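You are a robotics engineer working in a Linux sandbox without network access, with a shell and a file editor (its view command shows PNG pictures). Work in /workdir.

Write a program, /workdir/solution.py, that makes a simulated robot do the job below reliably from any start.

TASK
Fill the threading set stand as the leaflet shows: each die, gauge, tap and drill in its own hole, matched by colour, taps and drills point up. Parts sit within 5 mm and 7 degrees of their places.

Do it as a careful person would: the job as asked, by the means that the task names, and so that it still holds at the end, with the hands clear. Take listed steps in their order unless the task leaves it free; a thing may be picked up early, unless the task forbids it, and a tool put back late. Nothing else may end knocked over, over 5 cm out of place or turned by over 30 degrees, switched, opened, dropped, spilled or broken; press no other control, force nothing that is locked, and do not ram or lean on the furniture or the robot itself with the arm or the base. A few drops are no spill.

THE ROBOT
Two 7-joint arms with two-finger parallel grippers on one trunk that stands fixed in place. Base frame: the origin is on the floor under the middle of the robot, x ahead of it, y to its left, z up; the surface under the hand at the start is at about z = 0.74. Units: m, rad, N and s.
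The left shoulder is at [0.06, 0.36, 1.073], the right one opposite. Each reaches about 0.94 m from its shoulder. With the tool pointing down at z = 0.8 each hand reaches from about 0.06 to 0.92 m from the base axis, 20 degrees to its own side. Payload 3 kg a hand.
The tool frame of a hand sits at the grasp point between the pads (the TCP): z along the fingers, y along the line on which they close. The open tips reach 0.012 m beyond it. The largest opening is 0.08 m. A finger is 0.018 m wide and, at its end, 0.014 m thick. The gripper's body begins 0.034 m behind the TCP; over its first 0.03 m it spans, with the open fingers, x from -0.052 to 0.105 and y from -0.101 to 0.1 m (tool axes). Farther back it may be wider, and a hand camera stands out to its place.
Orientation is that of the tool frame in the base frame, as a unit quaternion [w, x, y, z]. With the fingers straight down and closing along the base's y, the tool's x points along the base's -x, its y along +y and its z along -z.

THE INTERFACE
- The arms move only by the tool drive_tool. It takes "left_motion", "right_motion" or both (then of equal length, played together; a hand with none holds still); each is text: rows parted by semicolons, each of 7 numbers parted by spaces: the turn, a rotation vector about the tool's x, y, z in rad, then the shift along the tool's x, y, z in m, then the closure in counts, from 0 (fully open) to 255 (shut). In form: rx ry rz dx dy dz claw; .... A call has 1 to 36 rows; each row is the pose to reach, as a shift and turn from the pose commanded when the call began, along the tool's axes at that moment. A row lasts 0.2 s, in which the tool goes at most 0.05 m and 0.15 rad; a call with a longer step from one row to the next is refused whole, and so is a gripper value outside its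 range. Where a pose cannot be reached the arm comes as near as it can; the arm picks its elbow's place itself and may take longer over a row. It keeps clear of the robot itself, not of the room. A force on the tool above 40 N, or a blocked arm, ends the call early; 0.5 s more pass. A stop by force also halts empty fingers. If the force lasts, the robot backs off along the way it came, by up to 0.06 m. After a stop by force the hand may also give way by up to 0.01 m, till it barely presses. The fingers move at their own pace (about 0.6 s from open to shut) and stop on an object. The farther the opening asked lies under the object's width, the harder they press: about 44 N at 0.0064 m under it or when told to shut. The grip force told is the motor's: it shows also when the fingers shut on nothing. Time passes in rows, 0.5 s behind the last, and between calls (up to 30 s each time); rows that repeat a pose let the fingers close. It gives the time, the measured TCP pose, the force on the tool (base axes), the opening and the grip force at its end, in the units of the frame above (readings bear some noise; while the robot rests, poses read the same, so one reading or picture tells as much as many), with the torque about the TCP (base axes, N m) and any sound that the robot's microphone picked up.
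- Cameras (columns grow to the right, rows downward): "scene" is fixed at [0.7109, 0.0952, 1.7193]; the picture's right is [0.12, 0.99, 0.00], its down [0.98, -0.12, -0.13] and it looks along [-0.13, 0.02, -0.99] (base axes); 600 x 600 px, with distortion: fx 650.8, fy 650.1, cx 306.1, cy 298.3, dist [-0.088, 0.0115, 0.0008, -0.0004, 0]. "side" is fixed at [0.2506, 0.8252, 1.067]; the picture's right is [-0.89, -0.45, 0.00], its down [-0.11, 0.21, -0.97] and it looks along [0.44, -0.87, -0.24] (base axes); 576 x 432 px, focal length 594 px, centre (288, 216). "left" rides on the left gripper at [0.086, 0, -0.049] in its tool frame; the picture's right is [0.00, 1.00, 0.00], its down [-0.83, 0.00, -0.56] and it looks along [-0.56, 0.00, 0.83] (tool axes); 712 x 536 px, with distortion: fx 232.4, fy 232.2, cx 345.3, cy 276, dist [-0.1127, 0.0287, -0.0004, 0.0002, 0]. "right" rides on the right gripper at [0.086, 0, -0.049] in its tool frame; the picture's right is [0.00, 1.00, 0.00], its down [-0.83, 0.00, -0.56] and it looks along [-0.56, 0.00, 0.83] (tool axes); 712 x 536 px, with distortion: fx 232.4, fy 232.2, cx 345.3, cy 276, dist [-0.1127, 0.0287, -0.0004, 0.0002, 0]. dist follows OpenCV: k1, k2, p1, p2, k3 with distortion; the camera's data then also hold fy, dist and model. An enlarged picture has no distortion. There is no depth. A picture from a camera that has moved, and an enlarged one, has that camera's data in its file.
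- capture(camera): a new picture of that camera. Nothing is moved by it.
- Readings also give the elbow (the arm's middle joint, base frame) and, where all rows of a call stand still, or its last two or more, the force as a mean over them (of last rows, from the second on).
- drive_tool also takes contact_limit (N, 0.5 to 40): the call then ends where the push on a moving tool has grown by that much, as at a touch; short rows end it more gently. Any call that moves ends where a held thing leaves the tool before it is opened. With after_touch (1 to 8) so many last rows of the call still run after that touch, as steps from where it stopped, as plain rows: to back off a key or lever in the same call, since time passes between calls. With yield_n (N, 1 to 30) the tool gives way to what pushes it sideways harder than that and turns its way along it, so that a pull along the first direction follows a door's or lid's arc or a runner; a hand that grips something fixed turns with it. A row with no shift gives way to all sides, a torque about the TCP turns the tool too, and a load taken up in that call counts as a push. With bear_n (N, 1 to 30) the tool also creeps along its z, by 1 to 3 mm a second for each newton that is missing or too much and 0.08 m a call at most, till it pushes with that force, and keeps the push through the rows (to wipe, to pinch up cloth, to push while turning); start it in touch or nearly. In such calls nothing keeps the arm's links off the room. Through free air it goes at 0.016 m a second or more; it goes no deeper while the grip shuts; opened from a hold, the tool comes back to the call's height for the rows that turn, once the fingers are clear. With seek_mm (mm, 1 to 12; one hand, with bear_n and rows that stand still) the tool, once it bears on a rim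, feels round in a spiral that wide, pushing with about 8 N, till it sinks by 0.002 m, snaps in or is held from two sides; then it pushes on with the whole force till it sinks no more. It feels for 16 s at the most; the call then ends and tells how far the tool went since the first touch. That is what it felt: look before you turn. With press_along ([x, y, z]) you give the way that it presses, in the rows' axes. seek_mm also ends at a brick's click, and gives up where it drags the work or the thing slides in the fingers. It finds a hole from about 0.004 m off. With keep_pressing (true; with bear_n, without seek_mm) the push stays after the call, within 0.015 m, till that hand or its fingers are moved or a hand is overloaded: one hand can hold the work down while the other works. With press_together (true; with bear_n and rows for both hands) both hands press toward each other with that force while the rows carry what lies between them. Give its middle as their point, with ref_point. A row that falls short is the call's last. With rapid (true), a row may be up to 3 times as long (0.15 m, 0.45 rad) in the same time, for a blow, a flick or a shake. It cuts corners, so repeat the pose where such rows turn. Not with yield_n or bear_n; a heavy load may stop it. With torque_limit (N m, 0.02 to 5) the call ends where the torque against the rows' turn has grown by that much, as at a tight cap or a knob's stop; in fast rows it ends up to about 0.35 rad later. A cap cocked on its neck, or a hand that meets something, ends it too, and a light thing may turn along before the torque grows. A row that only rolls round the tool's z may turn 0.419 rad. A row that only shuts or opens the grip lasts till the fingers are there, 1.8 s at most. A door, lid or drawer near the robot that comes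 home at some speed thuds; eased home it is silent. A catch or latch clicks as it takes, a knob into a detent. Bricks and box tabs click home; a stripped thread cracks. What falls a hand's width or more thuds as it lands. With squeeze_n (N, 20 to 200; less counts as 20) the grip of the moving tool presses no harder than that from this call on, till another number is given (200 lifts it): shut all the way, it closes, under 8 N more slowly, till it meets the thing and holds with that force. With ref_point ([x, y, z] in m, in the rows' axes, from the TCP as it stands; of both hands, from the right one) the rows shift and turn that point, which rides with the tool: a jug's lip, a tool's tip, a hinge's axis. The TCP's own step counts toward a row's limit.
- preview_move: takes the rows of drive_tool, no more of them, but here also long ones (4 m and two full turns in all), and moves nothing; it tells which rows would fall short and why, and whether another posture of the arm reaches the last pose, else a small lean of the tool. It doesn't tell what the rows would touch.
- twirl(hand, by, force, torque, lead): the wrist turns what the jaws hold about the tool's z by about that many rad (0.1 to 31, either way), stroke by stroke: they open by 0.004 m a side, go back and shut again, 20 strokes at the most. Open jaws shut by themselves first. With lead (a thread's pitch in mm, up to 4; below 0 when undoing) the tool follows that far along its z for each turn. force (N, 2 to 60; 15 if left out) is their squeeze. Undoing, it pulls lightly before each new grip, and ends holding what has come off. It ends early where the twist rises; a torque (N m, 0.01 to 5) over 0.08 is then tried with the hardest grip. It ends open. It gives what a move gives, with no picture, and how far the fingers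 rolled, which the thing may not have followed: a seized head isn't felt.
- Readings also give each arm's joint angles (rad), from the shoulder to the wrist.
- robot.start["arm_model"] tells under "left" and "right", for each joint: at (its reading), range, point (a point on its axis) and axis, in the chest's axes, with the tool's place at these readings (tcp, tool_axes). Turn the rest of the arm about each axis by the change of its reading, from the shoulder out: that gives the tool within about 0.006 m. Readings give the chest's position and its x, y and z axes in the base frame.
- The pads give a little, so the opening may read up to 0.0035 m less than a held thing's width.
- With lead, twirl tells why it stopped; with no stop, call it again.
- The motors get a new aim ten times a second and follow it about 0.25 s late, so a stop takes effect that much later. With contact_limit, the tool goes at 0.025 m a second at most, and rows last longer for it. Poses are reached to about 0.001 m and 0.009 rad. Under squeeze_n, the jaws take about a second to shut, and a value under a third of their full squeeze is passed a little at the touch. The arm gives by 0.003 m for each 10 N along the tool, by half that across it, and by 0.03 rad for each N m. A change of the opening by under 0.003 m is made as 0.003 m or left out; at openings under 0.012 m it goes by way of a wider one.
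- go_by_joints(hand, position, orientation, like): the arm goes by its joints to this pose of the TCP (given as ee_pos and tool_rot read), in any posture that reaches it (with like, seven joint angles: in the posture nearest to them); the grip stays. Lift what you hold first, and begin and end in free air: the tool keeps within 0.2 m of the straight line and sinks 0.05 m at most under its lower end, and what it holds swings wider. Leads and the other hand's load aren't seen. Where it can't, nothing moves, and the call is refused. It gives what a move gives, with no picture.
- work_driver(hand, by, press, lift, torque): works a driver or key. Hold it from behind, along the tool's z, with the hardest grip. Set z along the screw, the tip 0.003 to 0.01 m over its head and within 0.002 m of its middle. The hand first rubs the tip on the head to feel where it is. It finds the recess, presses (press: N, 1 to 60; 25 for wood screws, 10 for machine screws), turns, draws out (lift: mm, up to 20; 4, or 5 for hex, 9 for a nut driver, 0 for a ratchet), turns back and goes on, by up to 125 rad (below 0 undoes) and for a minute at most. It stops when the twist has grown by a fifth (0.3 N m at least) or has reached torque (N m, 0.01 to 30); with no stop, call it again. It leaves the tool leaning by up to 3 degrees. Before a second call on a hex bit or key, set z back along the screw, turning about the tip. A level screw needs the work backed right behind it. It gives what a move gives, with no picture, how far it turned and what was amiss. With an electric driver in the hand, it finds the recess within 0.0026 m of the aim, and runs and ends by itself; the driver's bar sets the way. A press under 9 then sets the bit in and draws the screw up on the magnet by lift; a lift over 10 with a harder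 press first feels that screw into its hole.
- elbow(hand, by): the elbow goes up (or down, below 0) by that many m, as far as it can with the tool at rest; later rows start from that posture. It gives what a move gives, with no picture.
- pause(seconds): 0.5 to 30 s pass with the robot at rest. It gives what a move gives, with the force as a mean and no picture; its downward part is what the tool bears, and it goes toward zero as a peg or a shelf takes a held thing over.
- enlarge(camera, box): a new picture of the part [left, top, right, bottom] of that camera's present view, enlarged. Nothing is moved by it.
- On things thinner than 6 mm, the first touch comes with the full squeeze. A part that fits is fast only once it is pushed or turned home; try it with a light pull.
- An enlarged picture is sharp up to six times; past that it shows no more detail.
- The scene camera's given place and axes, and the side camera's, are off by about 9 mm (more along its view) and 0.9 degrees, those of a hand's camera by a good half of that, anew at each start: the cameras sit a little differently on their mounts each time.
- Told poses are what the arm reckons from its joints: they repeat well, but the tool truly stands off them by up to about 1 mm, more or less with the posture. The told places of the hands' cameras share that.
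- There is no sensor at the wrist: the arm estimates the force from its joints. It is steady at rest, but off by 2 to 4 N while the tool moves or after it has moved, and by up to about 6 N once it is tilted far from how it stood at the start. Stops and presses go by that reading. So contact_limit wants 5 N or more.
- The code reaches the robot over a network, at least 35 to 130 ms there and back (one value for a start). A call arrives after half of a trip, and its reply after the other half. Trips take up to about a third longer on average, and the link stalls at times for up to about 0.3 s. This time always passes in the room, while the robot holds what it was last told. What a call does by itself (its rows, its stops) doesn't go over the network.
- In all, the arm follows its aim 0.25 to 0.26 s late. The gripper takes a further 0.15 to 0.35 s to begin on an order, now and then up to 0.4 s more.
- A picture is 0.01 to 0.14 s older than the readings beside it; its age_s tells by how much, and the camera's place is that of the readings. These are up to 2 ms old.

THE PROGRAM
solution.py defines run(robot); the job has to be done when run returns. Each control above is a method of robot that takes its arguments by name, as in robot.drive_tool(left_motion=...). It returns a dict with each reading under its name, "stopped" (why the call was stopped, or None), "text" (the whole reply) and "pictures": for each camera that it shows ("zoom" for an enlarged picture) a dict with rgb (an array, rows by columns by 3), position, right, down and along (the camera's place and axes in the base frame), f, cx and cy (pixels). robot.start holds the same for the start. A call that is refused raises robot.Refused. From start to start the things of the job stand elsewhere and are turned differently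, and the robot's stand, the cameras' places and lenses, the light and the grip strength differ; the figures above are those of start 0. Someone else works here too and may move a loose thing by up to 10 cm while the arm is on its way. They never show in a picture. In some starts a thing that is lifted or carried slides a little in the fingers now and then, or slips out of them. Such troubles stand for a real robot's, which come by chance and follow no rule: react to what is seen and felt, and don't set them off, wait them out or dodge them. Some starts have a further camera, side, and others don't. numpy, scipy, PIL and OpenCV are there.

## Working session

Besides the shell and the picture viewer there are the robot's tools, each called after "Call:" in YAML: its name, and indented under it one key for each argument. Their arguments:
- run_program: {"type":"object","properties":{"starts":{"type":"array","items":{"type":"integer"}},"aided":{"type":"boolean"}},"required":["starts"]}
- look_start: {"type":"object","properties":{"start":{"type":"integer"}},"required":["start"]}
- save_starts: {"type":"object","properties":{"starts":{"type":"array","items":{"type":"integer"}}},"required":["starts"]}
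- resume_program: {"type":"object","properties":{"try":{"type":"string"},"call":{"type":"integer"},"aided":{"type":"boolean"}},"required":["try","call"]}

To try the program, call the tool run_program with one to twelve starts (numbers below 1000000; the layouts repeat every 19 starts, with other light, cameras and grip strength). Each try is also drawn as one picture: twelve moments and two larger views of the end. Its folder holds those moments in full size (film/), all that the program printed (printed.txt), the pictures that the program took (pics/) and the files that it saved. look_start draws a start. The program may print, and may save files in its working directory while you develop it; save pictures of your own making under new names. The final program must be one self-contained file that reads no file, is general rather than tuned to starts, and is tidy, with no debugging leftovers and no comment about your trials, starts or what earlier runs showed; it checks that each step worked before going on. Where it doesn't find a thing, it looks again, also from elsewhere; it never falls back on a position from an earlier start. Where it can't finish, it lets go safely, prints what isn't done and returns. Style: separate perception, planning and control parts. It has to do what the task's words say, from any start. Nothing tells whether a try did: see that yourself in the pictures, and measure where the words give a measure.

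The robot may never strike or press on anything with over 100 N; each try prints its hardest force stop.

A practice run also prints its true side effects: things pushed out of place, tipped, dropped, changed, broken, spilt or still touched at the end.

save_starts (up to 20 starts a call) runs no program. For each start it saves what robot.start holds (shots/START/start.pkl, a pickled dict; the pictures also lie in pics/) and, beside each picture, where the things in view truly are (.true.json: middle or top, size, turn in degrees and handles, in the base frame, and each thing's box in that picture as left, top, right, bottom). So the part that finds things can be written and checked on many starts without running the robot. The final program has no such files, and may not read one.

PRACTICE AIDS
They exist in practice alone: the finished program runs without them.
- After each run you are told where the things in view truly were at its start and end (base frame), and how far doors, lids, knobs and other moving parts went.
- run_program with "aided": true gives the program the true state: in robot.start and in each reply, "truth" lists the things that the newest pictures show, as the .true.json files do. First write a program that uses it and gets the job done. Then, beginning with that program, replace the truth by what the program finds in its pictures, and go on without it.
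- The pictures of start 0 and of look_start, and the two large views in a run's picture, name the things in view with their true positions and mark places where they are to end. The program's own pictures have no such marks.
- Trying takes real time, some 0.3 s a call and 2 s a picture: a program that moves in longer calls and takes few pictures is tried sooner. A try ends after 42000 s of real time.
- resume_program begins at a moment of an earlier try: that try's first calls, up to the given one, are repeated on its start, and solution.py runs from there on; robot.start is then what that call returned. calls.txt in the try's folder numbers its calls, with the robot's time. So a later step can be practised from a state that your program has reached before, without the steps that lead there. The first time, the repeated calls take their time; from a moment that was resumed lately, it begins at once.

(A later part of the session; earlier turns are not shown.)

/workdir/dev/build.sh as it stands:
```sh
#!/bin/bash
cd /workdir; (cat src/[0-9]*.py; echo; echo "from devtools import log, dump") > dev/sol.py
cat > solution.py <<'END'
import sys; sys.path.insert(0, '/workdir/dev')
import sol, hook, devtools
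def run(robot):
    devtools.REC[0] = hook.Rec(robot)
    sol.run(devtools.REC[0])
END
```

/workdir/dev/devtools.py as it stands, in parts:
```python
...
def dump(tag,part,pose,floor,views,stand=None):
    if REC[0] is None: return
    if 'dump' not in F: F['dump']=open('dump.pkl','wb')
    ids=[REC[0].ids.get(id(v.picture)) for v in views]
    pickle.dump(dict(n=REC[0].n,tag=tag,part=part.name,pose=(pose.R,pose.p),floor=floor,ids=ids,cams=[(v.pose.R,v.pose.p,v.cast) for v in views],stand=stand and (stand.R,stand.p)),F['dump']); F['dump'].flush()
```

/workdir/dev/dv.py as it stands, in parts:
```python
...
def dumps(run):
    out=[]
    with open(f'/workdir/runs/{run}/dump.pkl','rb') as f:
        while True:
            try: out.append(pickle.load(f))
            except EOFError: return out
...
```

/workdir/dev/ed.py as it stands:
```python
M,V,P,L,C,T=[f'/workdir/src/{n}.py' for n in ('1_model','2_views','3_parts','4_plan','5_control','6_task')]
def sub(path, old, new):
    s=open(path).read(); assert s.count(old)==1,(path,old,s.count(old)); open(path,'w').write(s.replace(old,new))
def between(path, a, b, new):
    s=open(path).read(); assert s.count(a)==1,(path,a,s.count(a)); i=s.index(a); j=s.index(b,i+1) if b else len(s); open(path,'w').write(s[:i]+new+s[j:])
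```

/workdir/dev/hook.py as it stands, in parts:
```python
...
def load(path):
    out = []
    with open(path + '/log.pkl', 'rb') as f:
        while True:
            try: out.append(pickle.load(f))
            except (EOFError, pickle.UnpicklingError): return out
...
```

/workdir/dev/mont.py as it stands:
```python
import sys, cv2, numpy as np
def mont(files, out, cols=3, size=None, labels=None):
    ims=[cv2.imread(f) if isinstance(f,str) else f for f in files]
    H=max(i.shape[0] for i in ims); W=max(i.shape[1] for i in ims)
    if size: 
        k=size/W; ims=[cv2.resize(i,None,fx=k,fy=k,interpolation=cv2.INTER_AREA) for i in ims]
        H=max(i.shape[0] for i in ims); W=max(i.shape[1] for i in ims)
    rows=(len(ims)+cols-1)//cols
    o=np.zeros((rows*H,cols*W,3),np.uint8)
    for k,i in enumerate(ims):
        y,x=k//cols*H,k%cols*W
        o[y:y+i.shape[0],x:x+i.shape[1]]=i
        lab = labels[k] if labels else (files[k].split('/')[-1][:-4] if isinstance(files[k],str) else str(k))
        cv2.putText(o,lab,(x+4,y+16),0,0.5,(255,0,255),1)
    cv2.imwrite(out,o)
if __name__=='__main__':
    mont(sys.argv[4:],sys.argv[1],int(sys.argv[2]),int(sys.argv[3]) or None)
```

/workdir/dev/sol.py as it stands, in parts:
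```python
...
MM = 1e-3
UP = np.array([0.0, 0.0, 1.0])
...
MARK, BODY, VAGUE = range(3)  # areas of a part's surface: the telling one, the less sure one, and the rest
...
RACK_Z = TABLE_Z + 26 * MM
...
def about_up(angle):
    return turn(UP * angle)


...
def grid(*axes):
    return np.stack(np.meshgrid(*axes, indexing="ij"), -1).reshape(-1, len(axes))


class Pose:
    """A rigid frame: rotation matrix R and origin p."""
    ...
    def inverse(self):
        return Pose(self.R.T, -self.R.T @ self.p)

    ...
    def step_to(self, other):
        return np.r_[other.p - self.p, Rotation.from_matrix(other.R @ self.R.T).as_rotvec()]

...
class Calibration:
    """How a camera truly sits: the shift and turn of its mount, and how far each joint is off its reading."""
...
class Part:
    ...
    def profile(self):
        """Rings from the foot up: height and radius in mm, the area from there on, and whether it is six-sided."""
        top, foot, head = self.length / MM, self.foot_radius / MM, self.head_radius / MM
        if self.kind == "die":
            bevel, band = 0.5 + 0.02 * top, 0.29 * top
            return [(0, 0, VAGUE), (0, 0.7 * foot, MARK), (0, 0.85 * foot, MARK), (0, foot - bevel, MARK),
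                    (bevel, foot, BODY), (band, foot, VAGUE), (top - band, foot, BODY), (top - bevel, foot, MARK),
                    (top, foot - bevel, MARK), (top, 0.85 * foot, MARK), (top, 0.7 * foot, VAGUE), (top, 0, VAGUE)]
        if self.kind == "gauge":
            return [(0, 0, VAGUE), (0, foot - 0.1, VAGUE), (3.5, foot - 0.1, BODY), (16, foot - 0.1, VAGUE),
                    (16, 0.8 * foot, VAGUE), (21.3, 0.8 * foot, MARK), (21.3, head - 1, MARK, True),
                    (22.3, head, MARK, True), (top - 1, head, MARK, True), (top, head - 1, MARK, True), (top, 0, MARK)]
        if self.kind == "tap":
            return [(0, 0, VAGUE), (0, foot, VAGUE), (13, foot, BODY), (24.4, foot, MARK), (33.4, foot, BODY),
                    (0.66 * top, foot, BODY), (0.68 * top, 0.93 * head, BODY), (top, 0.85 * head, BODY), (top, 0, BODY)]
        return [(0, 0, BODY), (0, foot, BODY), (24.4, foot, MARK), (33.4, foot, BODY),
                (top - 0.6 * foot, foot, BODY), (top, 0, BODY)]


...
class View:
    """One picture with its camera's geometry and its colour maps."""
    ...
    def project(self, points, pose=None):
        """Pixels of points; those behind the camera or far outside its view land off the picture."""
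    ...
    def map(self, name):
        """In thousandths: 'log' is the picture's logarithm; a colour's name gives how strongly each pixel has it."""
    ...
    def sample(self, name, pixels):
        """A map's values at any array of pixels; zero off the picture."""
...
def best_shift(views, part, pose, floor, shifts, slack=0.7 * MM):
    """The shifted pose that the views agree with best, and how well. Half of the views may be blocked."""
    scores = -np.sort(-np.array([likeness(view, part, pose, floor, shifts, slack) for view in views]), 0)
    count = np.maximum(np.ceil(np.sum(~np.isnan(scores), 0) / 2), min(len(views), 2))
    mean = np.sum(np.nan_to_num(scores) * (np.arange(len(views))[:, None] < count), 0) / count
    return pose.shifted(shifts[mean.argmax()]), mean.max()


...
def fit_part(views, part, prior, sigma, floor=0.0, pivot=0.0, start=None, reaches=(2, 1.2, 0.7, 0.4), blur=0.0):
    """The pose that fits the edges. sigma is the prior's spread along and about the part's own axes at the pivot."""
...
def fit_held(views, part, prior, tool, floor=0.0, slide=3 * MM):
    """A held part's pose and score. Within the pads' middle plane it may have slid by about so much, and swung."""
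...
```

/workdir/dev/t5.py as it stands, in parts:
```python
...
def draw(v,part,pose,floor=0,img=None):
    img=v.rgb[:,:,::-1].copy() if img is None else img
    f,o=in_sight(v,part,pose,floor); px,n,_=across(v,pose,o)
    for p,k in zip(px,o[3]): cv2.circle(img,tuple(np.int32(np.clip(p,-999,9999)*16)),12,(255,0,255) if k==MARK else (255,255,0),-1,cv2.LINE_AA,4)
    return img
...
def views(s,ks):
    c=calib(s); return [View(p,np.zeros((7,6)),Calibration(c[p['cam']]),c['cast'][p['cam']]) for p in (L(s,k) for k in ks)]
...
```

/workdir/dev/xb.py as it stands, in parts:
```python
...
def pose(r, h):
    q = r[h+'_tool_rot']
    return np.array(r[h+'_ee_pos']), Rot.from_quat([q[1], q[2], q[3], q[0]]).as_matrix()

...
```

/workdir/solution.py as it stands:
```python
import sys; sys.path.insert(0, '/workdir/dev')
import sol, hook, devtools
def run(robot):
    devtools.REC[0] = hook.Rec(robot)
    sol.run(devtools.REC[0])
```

```bash
cd /workdir/dev && cat > t26.py <<'E'
import sys
from replay import *
L=hook.load('/workdir/runs/'+sys.argv[1]); a,b=map(int,sys.argv[2:4]); prev={}; acc=np.zeros(3)
for n,(name,kw,r) in enumerate(L[:b]):
    if name!='drive_tool' or 'refused' in r: continue
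    h='left' if 'left_motion' in kw else 'right'
    w,x,y,z=r[h+'_tool_rot']; P=Pose(Rotation.from_quat([x,y,z,w]).as_matrix(),r[h+'_ee_pos'])
    if h in prev and n>=a:
        row=np.array(kw[h+'_motion'].split(';')[-1].split(),float); d=prev[h].R@row[3:6]
        print(n,h[0],'C' if 'contact_limit' in kw else ' ','cmd',d*1000,'got-cmd',(P.p-prev[h].p-d)*1000,'rot',(prev[h].step_to(P)[3:]-prev[h].R@row[:3])*1000,r[h+'_wrist_force'])
    prev[h]=P
E
python3 t26.py 013_start1 1703 1772
```

```text
1704 r   cmd [-0.21 -0.08 30.  ] got-cmd [-0.29  0.28 -0.4 ] rot [-1.85 -0.76 -1.08] [-0.3, -1.4, -0.5]
1705 r   cmd [-19.19 182.58  48.15] got-cmd [ 0.49  0.22 -0.45] rot [-1.65 -1.38 -2.58] [0.8, -2.4, 2.5]
1709 r   cmd [  0.13   0.11 -30.69] got-cmd [-0.13 -0.41  0.49] rot [0. 0. 0.] [-1.0, -1.6, 3.8]
1713 r   cmd [-0.31 -0.41 -7.43] got-cmd [-0.19 -0.49 -0.27] rot [2.75 4.53 0.68] [0.4, -0.8, 2.4]
1717 r   cmd [ 0.57 -0.29 -3.19] got-cmd [0.13 0.19 0.49] rot [0. 0. 0.] [-0.2, -1.1, 2.5]
1721 r   cmd [-0.3   0.62 -2.52] got-cmd [ 0.2  -0.02 -0.08] rot [0. 0. 0.] [0.3, -0.5, 2.0]
1722 r C cmd [ -0.01   0.2  -31.2 ] got-cmd [ 0.11 -0.5   7.4 ] rot [0. 0. 0.] [0.1, -0.8, 3.0]
1723 r   cmd [0. 0. 0.] got-cmd [0. 0. 0.] rot [0. 0. 0.] [0.1, -0.8, 3.2]
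1724 r   cmd [ 0.02 -0.38 59.5 ] got-cmd [-0.22  0.68  0.1 ] rot [0. 0. 0.] [0.3, -1.2, 1.0]
1727 r   cmd [ 0.03 -0.56 88.4 ] got-cmd [-0.63  0.36 -0.3 ] rot [0. 0. 0.] [0.8, -0.7, 0.7]
1728 r   cmd [-358.61 -509.23  122.47] got-cmd [ 0.51 -0.47  0.73] rot [-0.29 -0.69  2.12] [0.8, -0.7, 0.7]
1730 l   cmd [ 365.57 -302.67 -214.72] got-cmd [-0.97 -0.53 -1.48] rot [ 0.32 -0.66 -2.31] [0.5, 0.0, 1.0]
1733 l   cmd [ 1.97  2.17 -5.01] got-cmd [ 0.13 -0.17  0.51] rot [ 0.2  -0.09  0.  ] [-0.9, -0.4, 0.7]
1734 l C cmd [  0.13  -0.08 -46.  ] got-cmd [0.47 0.28 0.4 ] rot [0. 0. 0.] [1.6, 0.0, 0.0]
1735 l   cmd [0. 0. 0.] got-cmd [-0.3 -0.2 -0.1] rot [-2.78  3.5  -0.01] [-1.3, -1.0, 0.5]
1738 l   cmd [-0.41  0.16 30.  ] got-cmd [-0.49  0.24  0.  ] rot [ 2.78 -3.5   0.01] [-1.4, -1.0, 0.1]
1739 l   cmd [ -66.25 -276.4    71.01] got-cmd [ 0.85 -0.8   0.09] rot [-2.41 -1.91  4.91] [-0.4, -1.3, -0.3]
1743 l   cmd [  0.21  -0.26 -57.3 ] got-cmd [-0.31  0.56  0.3 ] rot [ 2.95  2.72 -5.64] [-0.5, -0.3, 0.3]
1747 l   cmd [-0.48 -0.18 -3.51] got-cmd [ 0.08  0.78 -0.29] rot [ 0.29  2.21 -0.04] [-0.3, -0.6, 0.0]
1751 l   cmd [ 0.19 -0.66 -2.74] got-cmd [-0.19 -0.74  0.04] rot [0. 0. 0.] [0.1, 0.0, 0.1]
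1755 l   cmd [ 0.05  0.86 -2.15] got-cmd [ 0.45 -0.06 -0.05] rot [0. 0. 0.] [-0.3, 0.1, -0.2]
1756 l C cmd [ -0.04  -0.04 -31.2 ] got-cmd [-0.06  0.64 27.9 ] rot [0. 0. 0.] [0.4, 0.2, 0.3]
1757 l   cmd [ 0.02  0.02 13.75] got-cmd [-0.22 -0.32 -0.25] rot [0. 0. 0.] [0.6, -1.2, -1.1]
1761 l   cmd [ 0.   -0.86 -5.22] got-cmd [ 0.2  -0.34 -0.28] rot [0. 0. 0.] [-0.5, 0.4, 0.6]
1765 l   cmd [-0.09  0.75 -2.86] got-cmd [0.39 0.25 0.46] rot [0. 0. 0.] [1.2, -0.4, 0.9]
1769 l   cmd [-0.54 -0.18 -2.35] got-cmd [-0.76  0.08 -0.65] rot [0. 0. 0.] [0.1, 0.4, 0.7]
1770 l C cmd [ -0.04  -0.04 -31.2 ] got-cmd [ 0.74 -0.46  6.5 ] rot [0. 0. 0.] [1.0, 0.8, 0.3]
1771 l   cmd [0. 0. 0.] got-cmd [-0.3  0.3 -0.2] rot [0. 0. 0.] [-2.2, -0.2, 0.2]
```

```bash
cd /workdir/dev && cat > t27.py <<'E'
import sys
from replay import *
L=hook.load('/workdir/runs/'+sys.argv[1]); prev={}; rows=[]
for n,(name,kw,r) in enumerate(L):
    if name!='drive_tool' or 'refused' in r: continue
    h='left' if 'left_motion' in kw else 'right'
    w,x,y,z=r[h+'_tool_rot']; P=Pose(Rotation.from_quat([x,y,z,w]).as_matrix(),r[h+'_ee_pos'])
    if h in prev:
        row=np.array(kw[h+'_motion'].split(';')[-1].split(),float); d=prev[h].R@row[3:6]
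        small=np.linalg.norm(d)<0.015 and row[6]==255 and 'contact_limit' not in kw and np.linalg.norm(d)>1e-3 and d[2]<0
        rows.append((small,d[:2]*1000,(P.p-prev[h].p-d)[:2]*1000,'contact_limit' in kw and row[6]==255))
    prev[h]=P
A=[(a[2],b[2],b[1]) for a,b in zip(rows,rows[1:]) if a[0] and b[0]]
a,b,c=[np.array(x).ravel() for x in zip(*A)]
print(len(A),'rms',b.std(),'lag1',np.corrcoef(a,b)[0,1],'with cmd',np.corrcoef(c,b)[0,1])
A=[(a[2],b[2]) for a,b in zip(rows,rows[1:]) if a[0] and b[3]]
a,b=[np.array(x).ravel() for x in zip(*A)]; print('feel',len(A),b.std(),np.corrcoef(a,b)[0,1])
E
python3 t27.py 013_start1
```

```text
125 rms 0.4327145112201036 lag1 -0.541077691434075 with cmd 0.28972387062672117
feel 52 0.4152481138142146 -0.4418312662227643
```

```bash
cd /workdir/dev && python3 dv.py 013_start1 1225 1754 1668 && grep -A4 "leg blue gauge right 0.7" ../runs/013_start1/dev.txt
```

```text
[1200 1115s] leg blue gauge right 0.7 tilt -10 
[1203 1118s] hover 0.94 [ 0.49  0.33  0.14  0.06  1.37 56.27]
[1208 1122s] grasp 0.0141 0.91 [ -0.12   0.38  -0.87  -0.42  -1.27 -14.39]
[1213 1129s] high 0.89 [ -1.64  -0.08   0.1    0.04  40.82 -21.98]
[1217 1132s]   off [  0.17   1.77 -11.83] lean [46.08 26.32] 0.89 15 [-0.21  0.19  9.61]
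```

View /workdir/v/a.png

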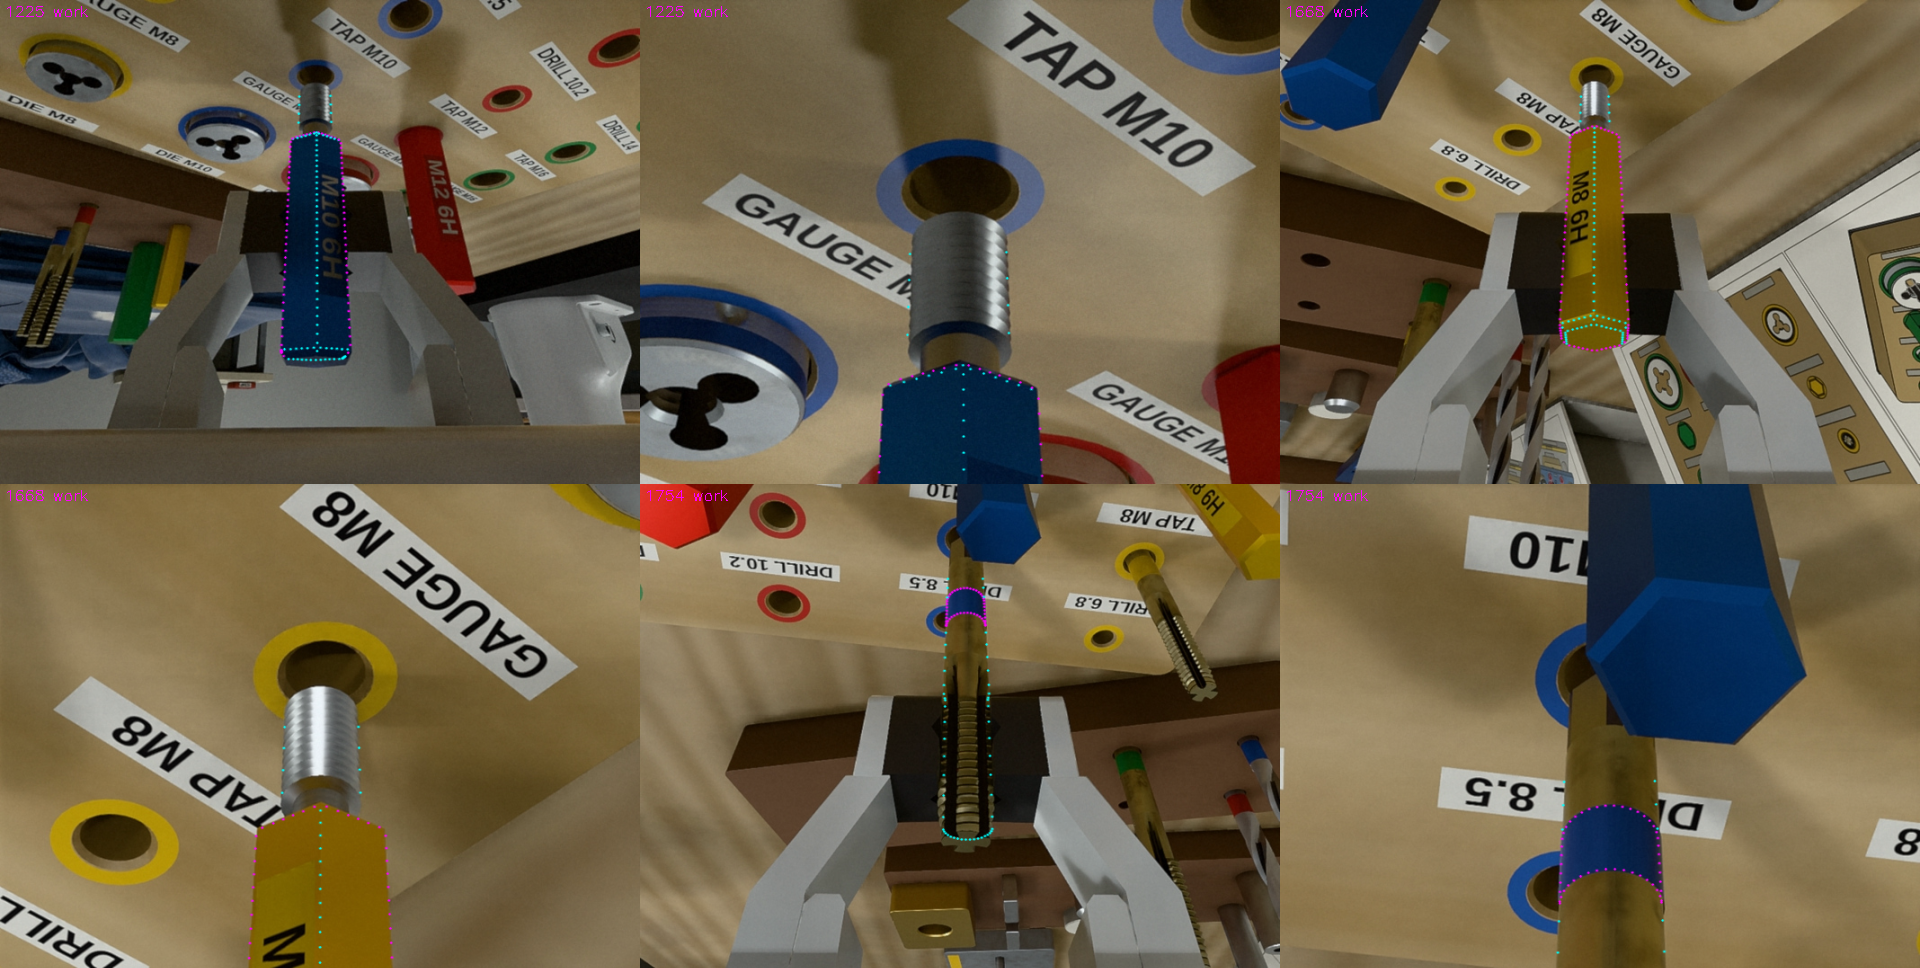

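```bash
cd /workdir/dev && python3 -c "
import json;t=json.load(open('/workdir/shots/1/pics/000_scene.true.json'))['things'];print(t[2]);print(t[3])"; cat > t28.py <<'E'
import sys,dv
from replay import *
run=sys.argv[1]; L=hook.load('/workdir/runs/'+run); kind=sys.argv[2]
def tool_at(n,hand):
    r=next(L[k][2] for k in range(n,-1,-1) if hand+'_joint angles' in L[k][2]); w,x,y,z=r[hand+'_tool_rot']
    return Pose(Rotation.from_quat([x,y,z,w]).as_matrix(),r[hand+'_ee_pos'])
D=[d for d in dv.dumps(run) if d['tag']=='work' and kind in d['part']]; last=None;k=0
for d in D:
    k=0 if d['floor'] else k+1
    if k not in (0,1,4): continue
    V=dv.vws(L,d); p=dv.BY[d['part']]; old=Pose(*d['pose']); tool=tool_at(d['n'],L[d['ids'][0]][1]['camera'])
    if k==0: prior=old
    else: prior=V[0].pose@incam
    new=prior
    for _ in range(1 if k==0 else 2): new,s=fit_held(V[1:],p,new,tool,d['floor'],0.3*MM if k==0 else 3*MM)
    if k==0: incam=V[0].pose.inverse()@new
    msg=''
    if k and kind!='die':
        v=V[-1]; a=np.radians(np.arange(-50,51,5)); eye=new.inverse()(v.pose.p); a=a+np.arctan2(eye[1],eye[0]); c=np.c_[np.cos(a),np.sin(a),0*a]
        zs=np.arange(-2,15,.1); 
        def at(z): return v.project(new(c*(p.foot_radius-.1*MM)+UP*z*MM))
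        lg=np.array([v.sample('log',at(z)) for z in zs]); ch=lg[6:]-lg[:-6]; b=ch.mean(-1); con=np.median(np.hypot(b,2*np.linalg.norm(ch-b[...,None],axis=-1)),1)
        pk=[i for i in range(1,len(con)-1) if con[i]==con[max(i-8,0):i+9].max() and con[i]>.15]
        msg=' '.join('%.1f(%.1f)'%(zs[i+3],con[i]) for i in pk)
    print(d['n'],p.name,k,'tilt',round(np.degrees(np.arcsin(tool.R[2,0]))),'%.2f'%s,'vs grasp',Pose().step_to(prior.inverse()@new)[[0,2,4]]*1000,'vs old',Pose().step_to(old.inverse()@new)[[0,2,4]]*1000,msg)
E
python3 t28.py 013_start1 gauge; python3 t28.py 013_start1 tap;  python3 t28.py 013_start1 drill
```

```text
{'name': 'thread plug gauge', 'centre': [0.649, 0.203, 0.779], 'size': [0.014, 0.012, 0.066], 'yaw': -98.0, 'tilt': 0, 'foot_top_z': [0.746, 0.812], 'box': [287, 239, 294, 254]}
{'name': 'yellow-banded thread tap', 'centre': [0.727, -0.225, 0.78], 'size': [0.008, 0.008, 0.072], 'yaw': -84.0, 'tilt': 0, 'foot_top_z': [0.744, 0.816], 'box': [447, 376, 458, 386]}
910 red gauge 0 tilt 10 0.99 vs grasp [-0.33  0.13  1.98] vs old [-0.33  0.13  1.98] 
915 red gauge 1 tilt 9 0.99 vs grasp [ 0.06  0.18 -5.85] vs old [ 0.01  0.01 -0.62] -1.6(0.3) 0.4(0.5) 2.4(1.4)
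929 red gauge 4 tilt 8 0.99 vs grasp [ 0.04 -0.33  9.6 ] vs old [-0.01 -0.    0.3 ] 2.8(1.4)
1072 red gauge 0 tilt -9 0.94 vs grasp [-0.93  0.66  7.93] vs old [-0.93  0.66  7.93] 
1077 red gauge 1 tilt -10 0.94 vs grasp [-3.1   0.84 71.63] vs old [-4.19  1.54 76.26] 1.0(0.6) 2.0(0.6) 3.6(0.9)
1089 red gauge 4 tilt -9 0.95 vs grasp [-0.81  0.11 28.  ] vs old [-2.36  0.78 47.38] -1.4(0.2) -0.1(0.2) 2.7(1.7)
1208 blue gauge 0 tilt -10 0.93 vs grasp [-0.67  0.46  4.43] vs old [-0.67  0.46  4.43] 
1213 blue gauge 1 tilt -10 0.93 vs grasp [-1.96  0.29 39.09] vs old [-1.02  0.62  2.7 ] 0.9(0.4) 2.9(0.7)
1225 blue gauge 4 tilt -13 0.92 vs grasp [-1.49  0.24 32.13] vs old [  0.44   0.44 -35.59] 2.6(1.6)
1619 green gauge 0 tilt -1 0.98 vs grasp [-0.15 -0.12  3.89] vs old [-0.15 -0.12  3.89] 
1624 green gauge 1 tilt -1 0.98 vs grasp [-0.25 -0.47 17.24] vs old [ 0.05 -0.6  12.78] -1.1(0.2) 2.8(0.5)
1636 green gauge 4 tilt -1 0.98 vs grasp [-0.23 -0.42 15.62] vs old [ 0.11 -0.48  8.62] 0.0(0.4) 2.7(1.6)
1651 yellow gauge 0 tilt 0 0.98 vs grasp [-0.3   0.07  2.75] vs old [-0.3   0.07  2.75] 
1656 yellow gauge 1 tilt -1 0.98 vs grasp [-0.69 -0.46 31.84] vs old [-0.08 -0.16  9.17] 3.2(0.5)
1668 yellow gauge 4 tilt -3 0.98 vs grasp [-0.52 -0.46 25.35] vs old [ 0.06  0.05 -4.16] 2.8(1.8)
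1703 yellow tap 0 tilt -10 0.83 vs grasp [-0.36  0.25  0.29] vs old [-0.36  0.25  0.29] 
1708 yellow tap 1 tilt -11 0.84 vs grasp [-0.84 -0.01 23.04] vs old [ 0.28 -0.   -9.77] 2.1(0.8) 10.4(0.3) 12.0(0.2)
1720 yellow tap 4 tilt -12 0.83 vs grasp [-0.78  0.05 22.56] vs old [  0.34   0.03 -11.01] -0.9(0.2) 1.9(0.4) 10.4(0.3) 11.9(0.2)
1737 blue tap 0 tilt 0 0.83 vs grasp [ 0.45 -0.31 -4.37] vs old [ 0.45 -0.31 -4.37] 
1742 blue tap 1 tilt 0 0.86 vs grasp [-0.11  0.16 -1.93] vs old [ 0.1  -0.12  0.36] 1.4(0.2) 11.0(0.2)
1754 blue tap 4 tilt 1 0.82 vs grasp [ 0.25 -0.46  3.64] vs old [-0.02 -0.06  2.38] 1.7(0.2) 11.3(0.3)
1783 red tap 0 tilt 0 0.44 vs grasp [-0.26  0.22  0.62] vs old [-0.26  0.22  0.62] 
1788 red tap 1 tilt 0 0.86 vs grasp [ -0.36   0.68 -10.86] vs old [ 0.01  0.2  -6.14] -0.2(0.7) 0.8(0.7) 10.8(0.4)
1800 red tap 4 tilt 0 0.81 vs grasp [ -0.33   0.8  -16.79] vs old [ 0.02 -0.05  0.72] 
1818 green tap 0 tilt 9 0.79 vs grasp [-0.02  0.13 -2.05] vs old [-0.02  0.13 -2.05] 
1823 green tap 1 tilt 9 0.80 vs grasp [ -0.51   1.66 -18.7 ] vs old [  0.15   0.35 -11.05] 0.3(0.6)
1835 green tap 4 tilt 11 0.81 vs grasp [ -0.59   1.9  -19.11] vs old [-0.07 -0.15  5.07] 0.3(0.2) 2.1(0.3) 13.2(0.2)
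2097 red tap 0 tilt 9 0.54 vs grasp [-0.31  0.27  3.15] vs old [-0.31  0.27  3.15] 
2102 red tap 1 tilt 9 0.80 vs grasp [ -1.71   2.43 -16.99] vs old [-1.04  1.98 -8.3 ] 2.8(0.4)
2114 red tap 4 tilt 11 0.84 vs grasp [ -0.66   0.83 -17.03] vs old [ 0.16 -0.73  9.65] 1.8(0.5) 10.9(0.3)
2255 blue tap 0 tilt 19 0.49 vs grasp [0.44 0.2  3.41] vs old [0.44 0.2  3.41] 
2260 blue tap 1 tilt 20 0.76 vs grasp [  0.98   9.6  -19.42] vs old [-6.17  9.42 63.63] -0.8(0.5) 1.4(0.5) 10.4(0.2)
2272 blue tap 4 tilt 25 0.78 vs grasp [  2.57   7.23 -23.27] vs old [-3.62  3.16 89.7 ] -0.6(0.2) 10.3(0.2)
1850 blue drill 0 tilt -1 0.79 vs grasp [-0.23  0.23  1.76] vs old [-0.23  0.23  1.76] 
1855 blue drill 1 tilt -1 0.72 vs grasp [  0.19   1.14 -33.8 ] vs old [-0.94  1.73 -9.37] -0.1(0.4)
1867 blue drill 4 tilt 1 0.77 vs grasp [  0.43   0.46 -23.67] vs old [-0.07  0.05  1.  ] 0.0(1.0)
1886 red drill 0 tilt 0 0.75 vs grasp [-0.03  0.06  0.44] vs old [-0.03  0.06  0.44] 
1891 red drill 1 tilt -1 0.76 vs grasp [ -1.71   3.65 -14.42] vs old [-2.41  4.17 -7.29] 
1903 red drill 4 tilt 0 0.74 vs grasp [-0.6   1.47 -6.92] vs old [ 1.54 -2.77  5.85] -0.2(0.8)
1924 green drill 0 tilt 0 0.83 vs grasp [-0.25  0.27  3.85] vs old [-0.25  0.27  3.85] 
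1929 green drill 1 tilt 0 0.74 vs grasp [-0.2   0.43 -8.1 ] vs old [-1.29  2.52  0.72] 
1941 green drill 4 tilt 0 0.70 vs grasp [-0.27  0.36 -6.94] vs old [ 0.11 -0.3   1.55] -0.2(0.9)
1960 yellow drill 0 tilt 0 0.85 vs grasp [ 0.32 -0.07 -7.23] vs old [ 0.32 -0.07 -7.23] 
1965 yellow drill 1 tilt 1 0.90 vs grasp [-0.73  0.47  5.54] vs old [ 0.46 -0.63  0.78] -0.3(0.3)
1977 yellow drill 4 tilt 1 0.79 vs grasp [ 0.46 -1.33 12.81] vs old [ 1.63 -2.6  11.46] -0.4(1.1)
2133 red drill 0 tilt 0 0.62 vs grasp [-0.04  0.18  1.67] vs old [-0.04  0.18  1.67] 
2138 red drill 1 tilt 0 0.84 vs grasp [-2.12  6.14 -7.3 ] vs old [-0.62  1.16 -4.88] -0.1(1.2)
2150 red drill 4 tilt 0 0.82 vs grasp [ -2.57   6.83 -10.39] vs old [ 0.04 -0.28  4.69] -0.1(1.0)
2407 red drill 0 tilt 10 0.54 vs grasp [-0.24 -0.09 -1.73] vs old [-0.24 -0.09 -1.73] 
2412 red drill 1 tilt 9 0.71 vs grasp [  0.94   9.98 -35.76] vs old [ -0.04   0.9  -13.41] 0.0(0.2)
2424 red drill 4 tilt 11 0.70 vs grasp [  1.17   9.38 -31.21] vs old [ 0.21 -0.7   4.41] 0.0(0.7)
```

```bash
cd /workdir/dev && python3 - <<'E'
from ed import *
sub(M,'[(0, 0, VAGUE), (0, foot - 0.1, VAGUE), (3.5, foot - 0.1, BODY),','[(0, 0, VAGUE), (0, foot - 3, VAGUE), (2.7, foot - 0.1, BODY),')
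E
bash build.sh; cat > t29.py <<'E'
import sys,dv,pickle,os
from replay import *
run=sys.argv[1]
if not os.path.exists(f'held_{run}.pkl'):
    L=hook.load('/workdir/runs/'+run); out=[];k=0
    for d in dv.dumps(run):
        if d['tag']!='work': continue
        k=0 if d['floor'] else k+1
        if k not in (0,1,2,4): continue
        hand=L[d['ids'][0]][1]['camera']
        r=next(L[j][2] for j in range(d['n'],-1,-1) if hand+'_joint angles' in L[j][2]); w,x,y,z=r[hand+'_tool_rot']
        out.append((k,d,[next(iter(L[n][2]['pictures'].values())) for n in d['ids']],Rotation.from_quat([x,y,z,w]).as_matrix(),r[hand+'_ee_pos']))
    pickle.dump(out,open(f'held_{run}.pkl','wb')); del L
D=pickle.load(open(f'held_{run}.pkl','rb'))
def fit(views,part,prior,tool,floor,sx,sz,sw,blur):
    grip = prior.inverse()(tool.p)[2]
    shifts = grid(np.arange(-1, 1.1, 1) * MM, [0], np.arange(-5, 2.1, 0.33) * sz) @ prior.R.T
    start, _ = best_shift(views[:1], part, prior, floor, shifts, 1.0 * MM)
    return fit_part(views, part, prior, [sx,.7*MM,sz,.01,sw,0.05 if part.kind == "gauge" else 1e-4], floor, grip, start, blur=blur)
VAR=[(.7*MM,3*MM,.02,.05*MM),(.3*MM,3*MM,.01,.3*MM),(.3*MM,1.5*MM,.01,.6*MM),(.2*MM,.3*MM,.01,.3*MM)]
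for k,d,pics,R,p in D:
    if d['n']>2060: break
    V=[]
    for pic,(cR,cp,cast) in zip(pics,d['cams']):
        v=View({**pic,'rgb':cv2.imdecode(pic['jpg'],1)},np.zeros((7,6)),Calibration(),cast); v.pose=Pose(cR,cp); V.append(v)
    part=dv.BY[d['part']]; tool=Pose(R,p)
    if k==0:
        a=fit(V[1:],part,Pose(p=[*d['pose'][1][:2],d['floor']-(part.rack_depth if d['floor']==RACK_Z else part.hole_depth)])@Pose(about_up(Pose(*d['pose']).yaw)),tool,d['floor'],2*MM,.05*MM,.003,.3*MM)
        incam=V[0].pose.inverse()@a; continue
    if k==2: continue
    prior=V[0].pose@incam
    print(d['n'],part.name.ljust(12),k,'%3d'%round(np.degrees(np.arcsin(tool.R[2,0]))),*['%5.1f%5.1f%4.0f |'%tuple(Pose().step_to(prior.inverse()@fit(V[1:],part,prior,tool,0,*v))[[0,2,4]]*1000) for v in VAR])
E
python3 t29.py 013_start1
```

```text
152 green die    1   1  -0.4  0.4  -7 |  -0.0  0.2 -10 |   0.0  0.1  -8 |   0.1  0.1 -10 |
161 green die    4   1  -0.5  0.5  -8 |  -0.0  0.2 -10 |   0.0  0.2  -8 |   0.1  0.1 -11 |
554 blue die     1   0  -2.2  2.3 -27 |  -0.2  1.2 -32 |  -0.0  0.9 -20 |   0.4  0.7 -36 |
563 blue die     4   1  -2.7  2.6 -23 |  -0.2  1.2 -33 |   0.0  1.0 -20 |   0.4  0.7 -32 |
677 red die      1   0  -2.0  1.6 -11 |  -0.4  0.8 -20 |  -0.1  0.6 -16 |   0.1  0.5 -24 |
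686 red die      4   1  -1.8  1.6 -13 |  -0.3  0.8 -22 |  -0.1  0.7 -17 |   0.2  0.6 -25 |
800 red die      1  10  -0.6  0.8 -31 |   0.1  0.3 -29 |   0.1  0.2 -20 |   0.4  0.1 -32 |
809 red die      4   6  -0.8  0.7 -26 |   0.0  0.2 -28 |   0.1  0.1 -18 |   0.3  0.0 -30 |
915 red gauge    1   9  -1.0  0.3   9 |  -0.9  0.3   9 |  -0.8  0.2   9 |  -0.9  0.2  11 |
929 red gauge    4   8  -0.9 -0.1  22 |  -0.8  0.0  16 |  -0.7  0.1  12 |  -0.8  0.0  16 |
1077 red gauge    1 -10  -0.9 -0.1  37 |  -0.3 -0.1  14 |  -0.1 -0.0   6 |  -0.3 -0.0  11 |
1089 red gauge    4  -9  -0.8 -0.1  32 |  -0.5  0.1  15 |  -0.2 -0.0   6 |  -0.3  0.0  10 |
1213 blue gauge   1 -10  -1.5  0.0  37 |  -0.9  0.0  18 |  -0.4 -0.1   7 |  -0.9  0.0  18 |
1225 blue gauge   4 -13  -1.3 -0.0  37 |  -0.7  0.0  14 |  -0.3 -0.0   6 |  -0.7  0.0  14 |
1624 green gauge  1  -1  -1.5  0.8  29 |  -1.4  0.9  22 |  -1.2  0.9  18 |  -1.3  0.8  24 |
1636 green gauge  4  -1  -1.6  0.8  30 |  -1.4  0.9  22 |  -1.2  0.9  18 |  -1.3  0.8  24 |
1656 yellow gauge 1  -1  -3.2  1.8  49 |  -2.9  1.8  41 |  -2.4  1.7  33 |  -2.7  1.5  46 |
1668 yellow gauge 4  -3  -3.2  1.7  53 |  -2.9  1.7  42 |  -2.4  1.7  33 |  -2.8  1.5  47 |
1708 yellow tap   1 -11   0.2 -0.5  12 |   0.3 -0.2  -1 |   0.1 -0.2  -1 |   0.2 -0.2  -1 |
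1720 yellow tap   4 -12   0.4 -0.4   9 |   0.4 -0.2  -3 |   0.2 -0.1  -2 |   0.3 -0.1  -4 |
1742 blue tap     1   0   1.1 -0.6 -15 |   1.0 -0.6 -13 |   0.5 -0.3  -7 |   0.5 -0.3  -8 |
1754 blue tap     4   1   1.4 -1.1 -12 |   1.2 -0.8 -15 |  -0.0 -0.0  -0 |   0.7 -0.5 -11 |
1788 red tap      1   0  -1.1  1.1   0 |  -0.5  0.3   5 |  -0.3  0.1   3 |  -0.3  0.1   4 |
1800 red tap      4   0  -0.7  0.7  -3 |  -0.4  0.2   4 |  -0.3  0.1   3 |  -0.3  0.1   4 |
1823 green tap    1   9  -0.4  1.2 -12 |  -0.4  0.5   2 |  -0.4  0.3   3 |  -0.2  0.1   1 |
1835 green tap    4  11  -0.4  1.4 -15 |  -0.3  0.5   1 |  -0.3  0.4   2 |  -0.1  0.2   1 |
1855 blue drill   1  -1   1.1 -0.5 -23 |   0.8 -0.7  -9 |  -0.0  0.1  -1 |   0.0  0.0  -2 |
1867 blue drill   4   1   0.3  0.3 -17 |   0.1 -0.0  -2 |   0.1 -0.0  -1 |   0.1 -0.0  -2 |
1891 red drill    1  -1   2.0 -2.2 -18 |   1.8 -1.9 -16 |   1.5 -1.6 -13 |   0.4 -0.3  -5 |
1903 red drill    4   0   2.2 -2.6 -16 |   1.9 -2.2 -16 |   1.5 -1.7 -13 |   0.4 -0.4  -5 |
1929 green drill  1   0   0.7 -1.6  -6 |   0.8 -1.6  -5 |  -0.6  0.6   4 |  -0.4  0.2   3 |
1941 green drill  4   0   0.8 -1.9  -5 |   0.8 -1.8  -5 |  -0.6  0.4   4 |  -0.5  0.3   4 |
1965 yellow drill 1   1  -0.2  0.4  -8 |   0.0 -0.2  -2 |   0.1 -0.2  -1 |  -0.0 -0.1  -1 |
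1977 yellow drill 4   1   0.6 -0.7  -5 |   0.5 -0.5  -5 |   0.4 -0.5  -5 |   0.2 -0.3  -3 |
```

```bash
cd /workdir/dev && cat > t30.py <<'E'
import sys,dv,pickle,os
from replay import *
from mont import mont
D=pickle.load(open('held_013_start1.pkl','rb')); ims=[]
for k,d,pics,R,p in D:
    if d['n'] in (147,161,672,686):
        pic,(cR,cp,cast)=pics[1],d['cams'][1]
        v=View({**pic,'rgb':cv2.imdecode(pic['jpg'],1)},np.zeros((7,6)),Calibration(),cast); v.pose=Pose(cR,cp)
        part=dv.BY[d['part']]; pose=Pose(*d['pose'])
        ims.append(dv.draw(v,part,pose,d['floor'])); print(d['n'],pose.axis)
mont(ims,'/workdir/v/a.png',2)
print([(k,d['n']) for k,d,*_ in D if 'die' in d['part']])
E
python3 t30.py
```

```text
161 [ 0. -0.  1.]
686 [ 0. -0.  1.]
[(0, 148), (1, 152), (2, 155), (4, 161), (0, 550), (1, 554), (2, 557), (4, 563), (0, 673), (1, 677), (2, 680), (4, 686), (0, 796), (1, 800), (2, 803), (4, 809)]
```

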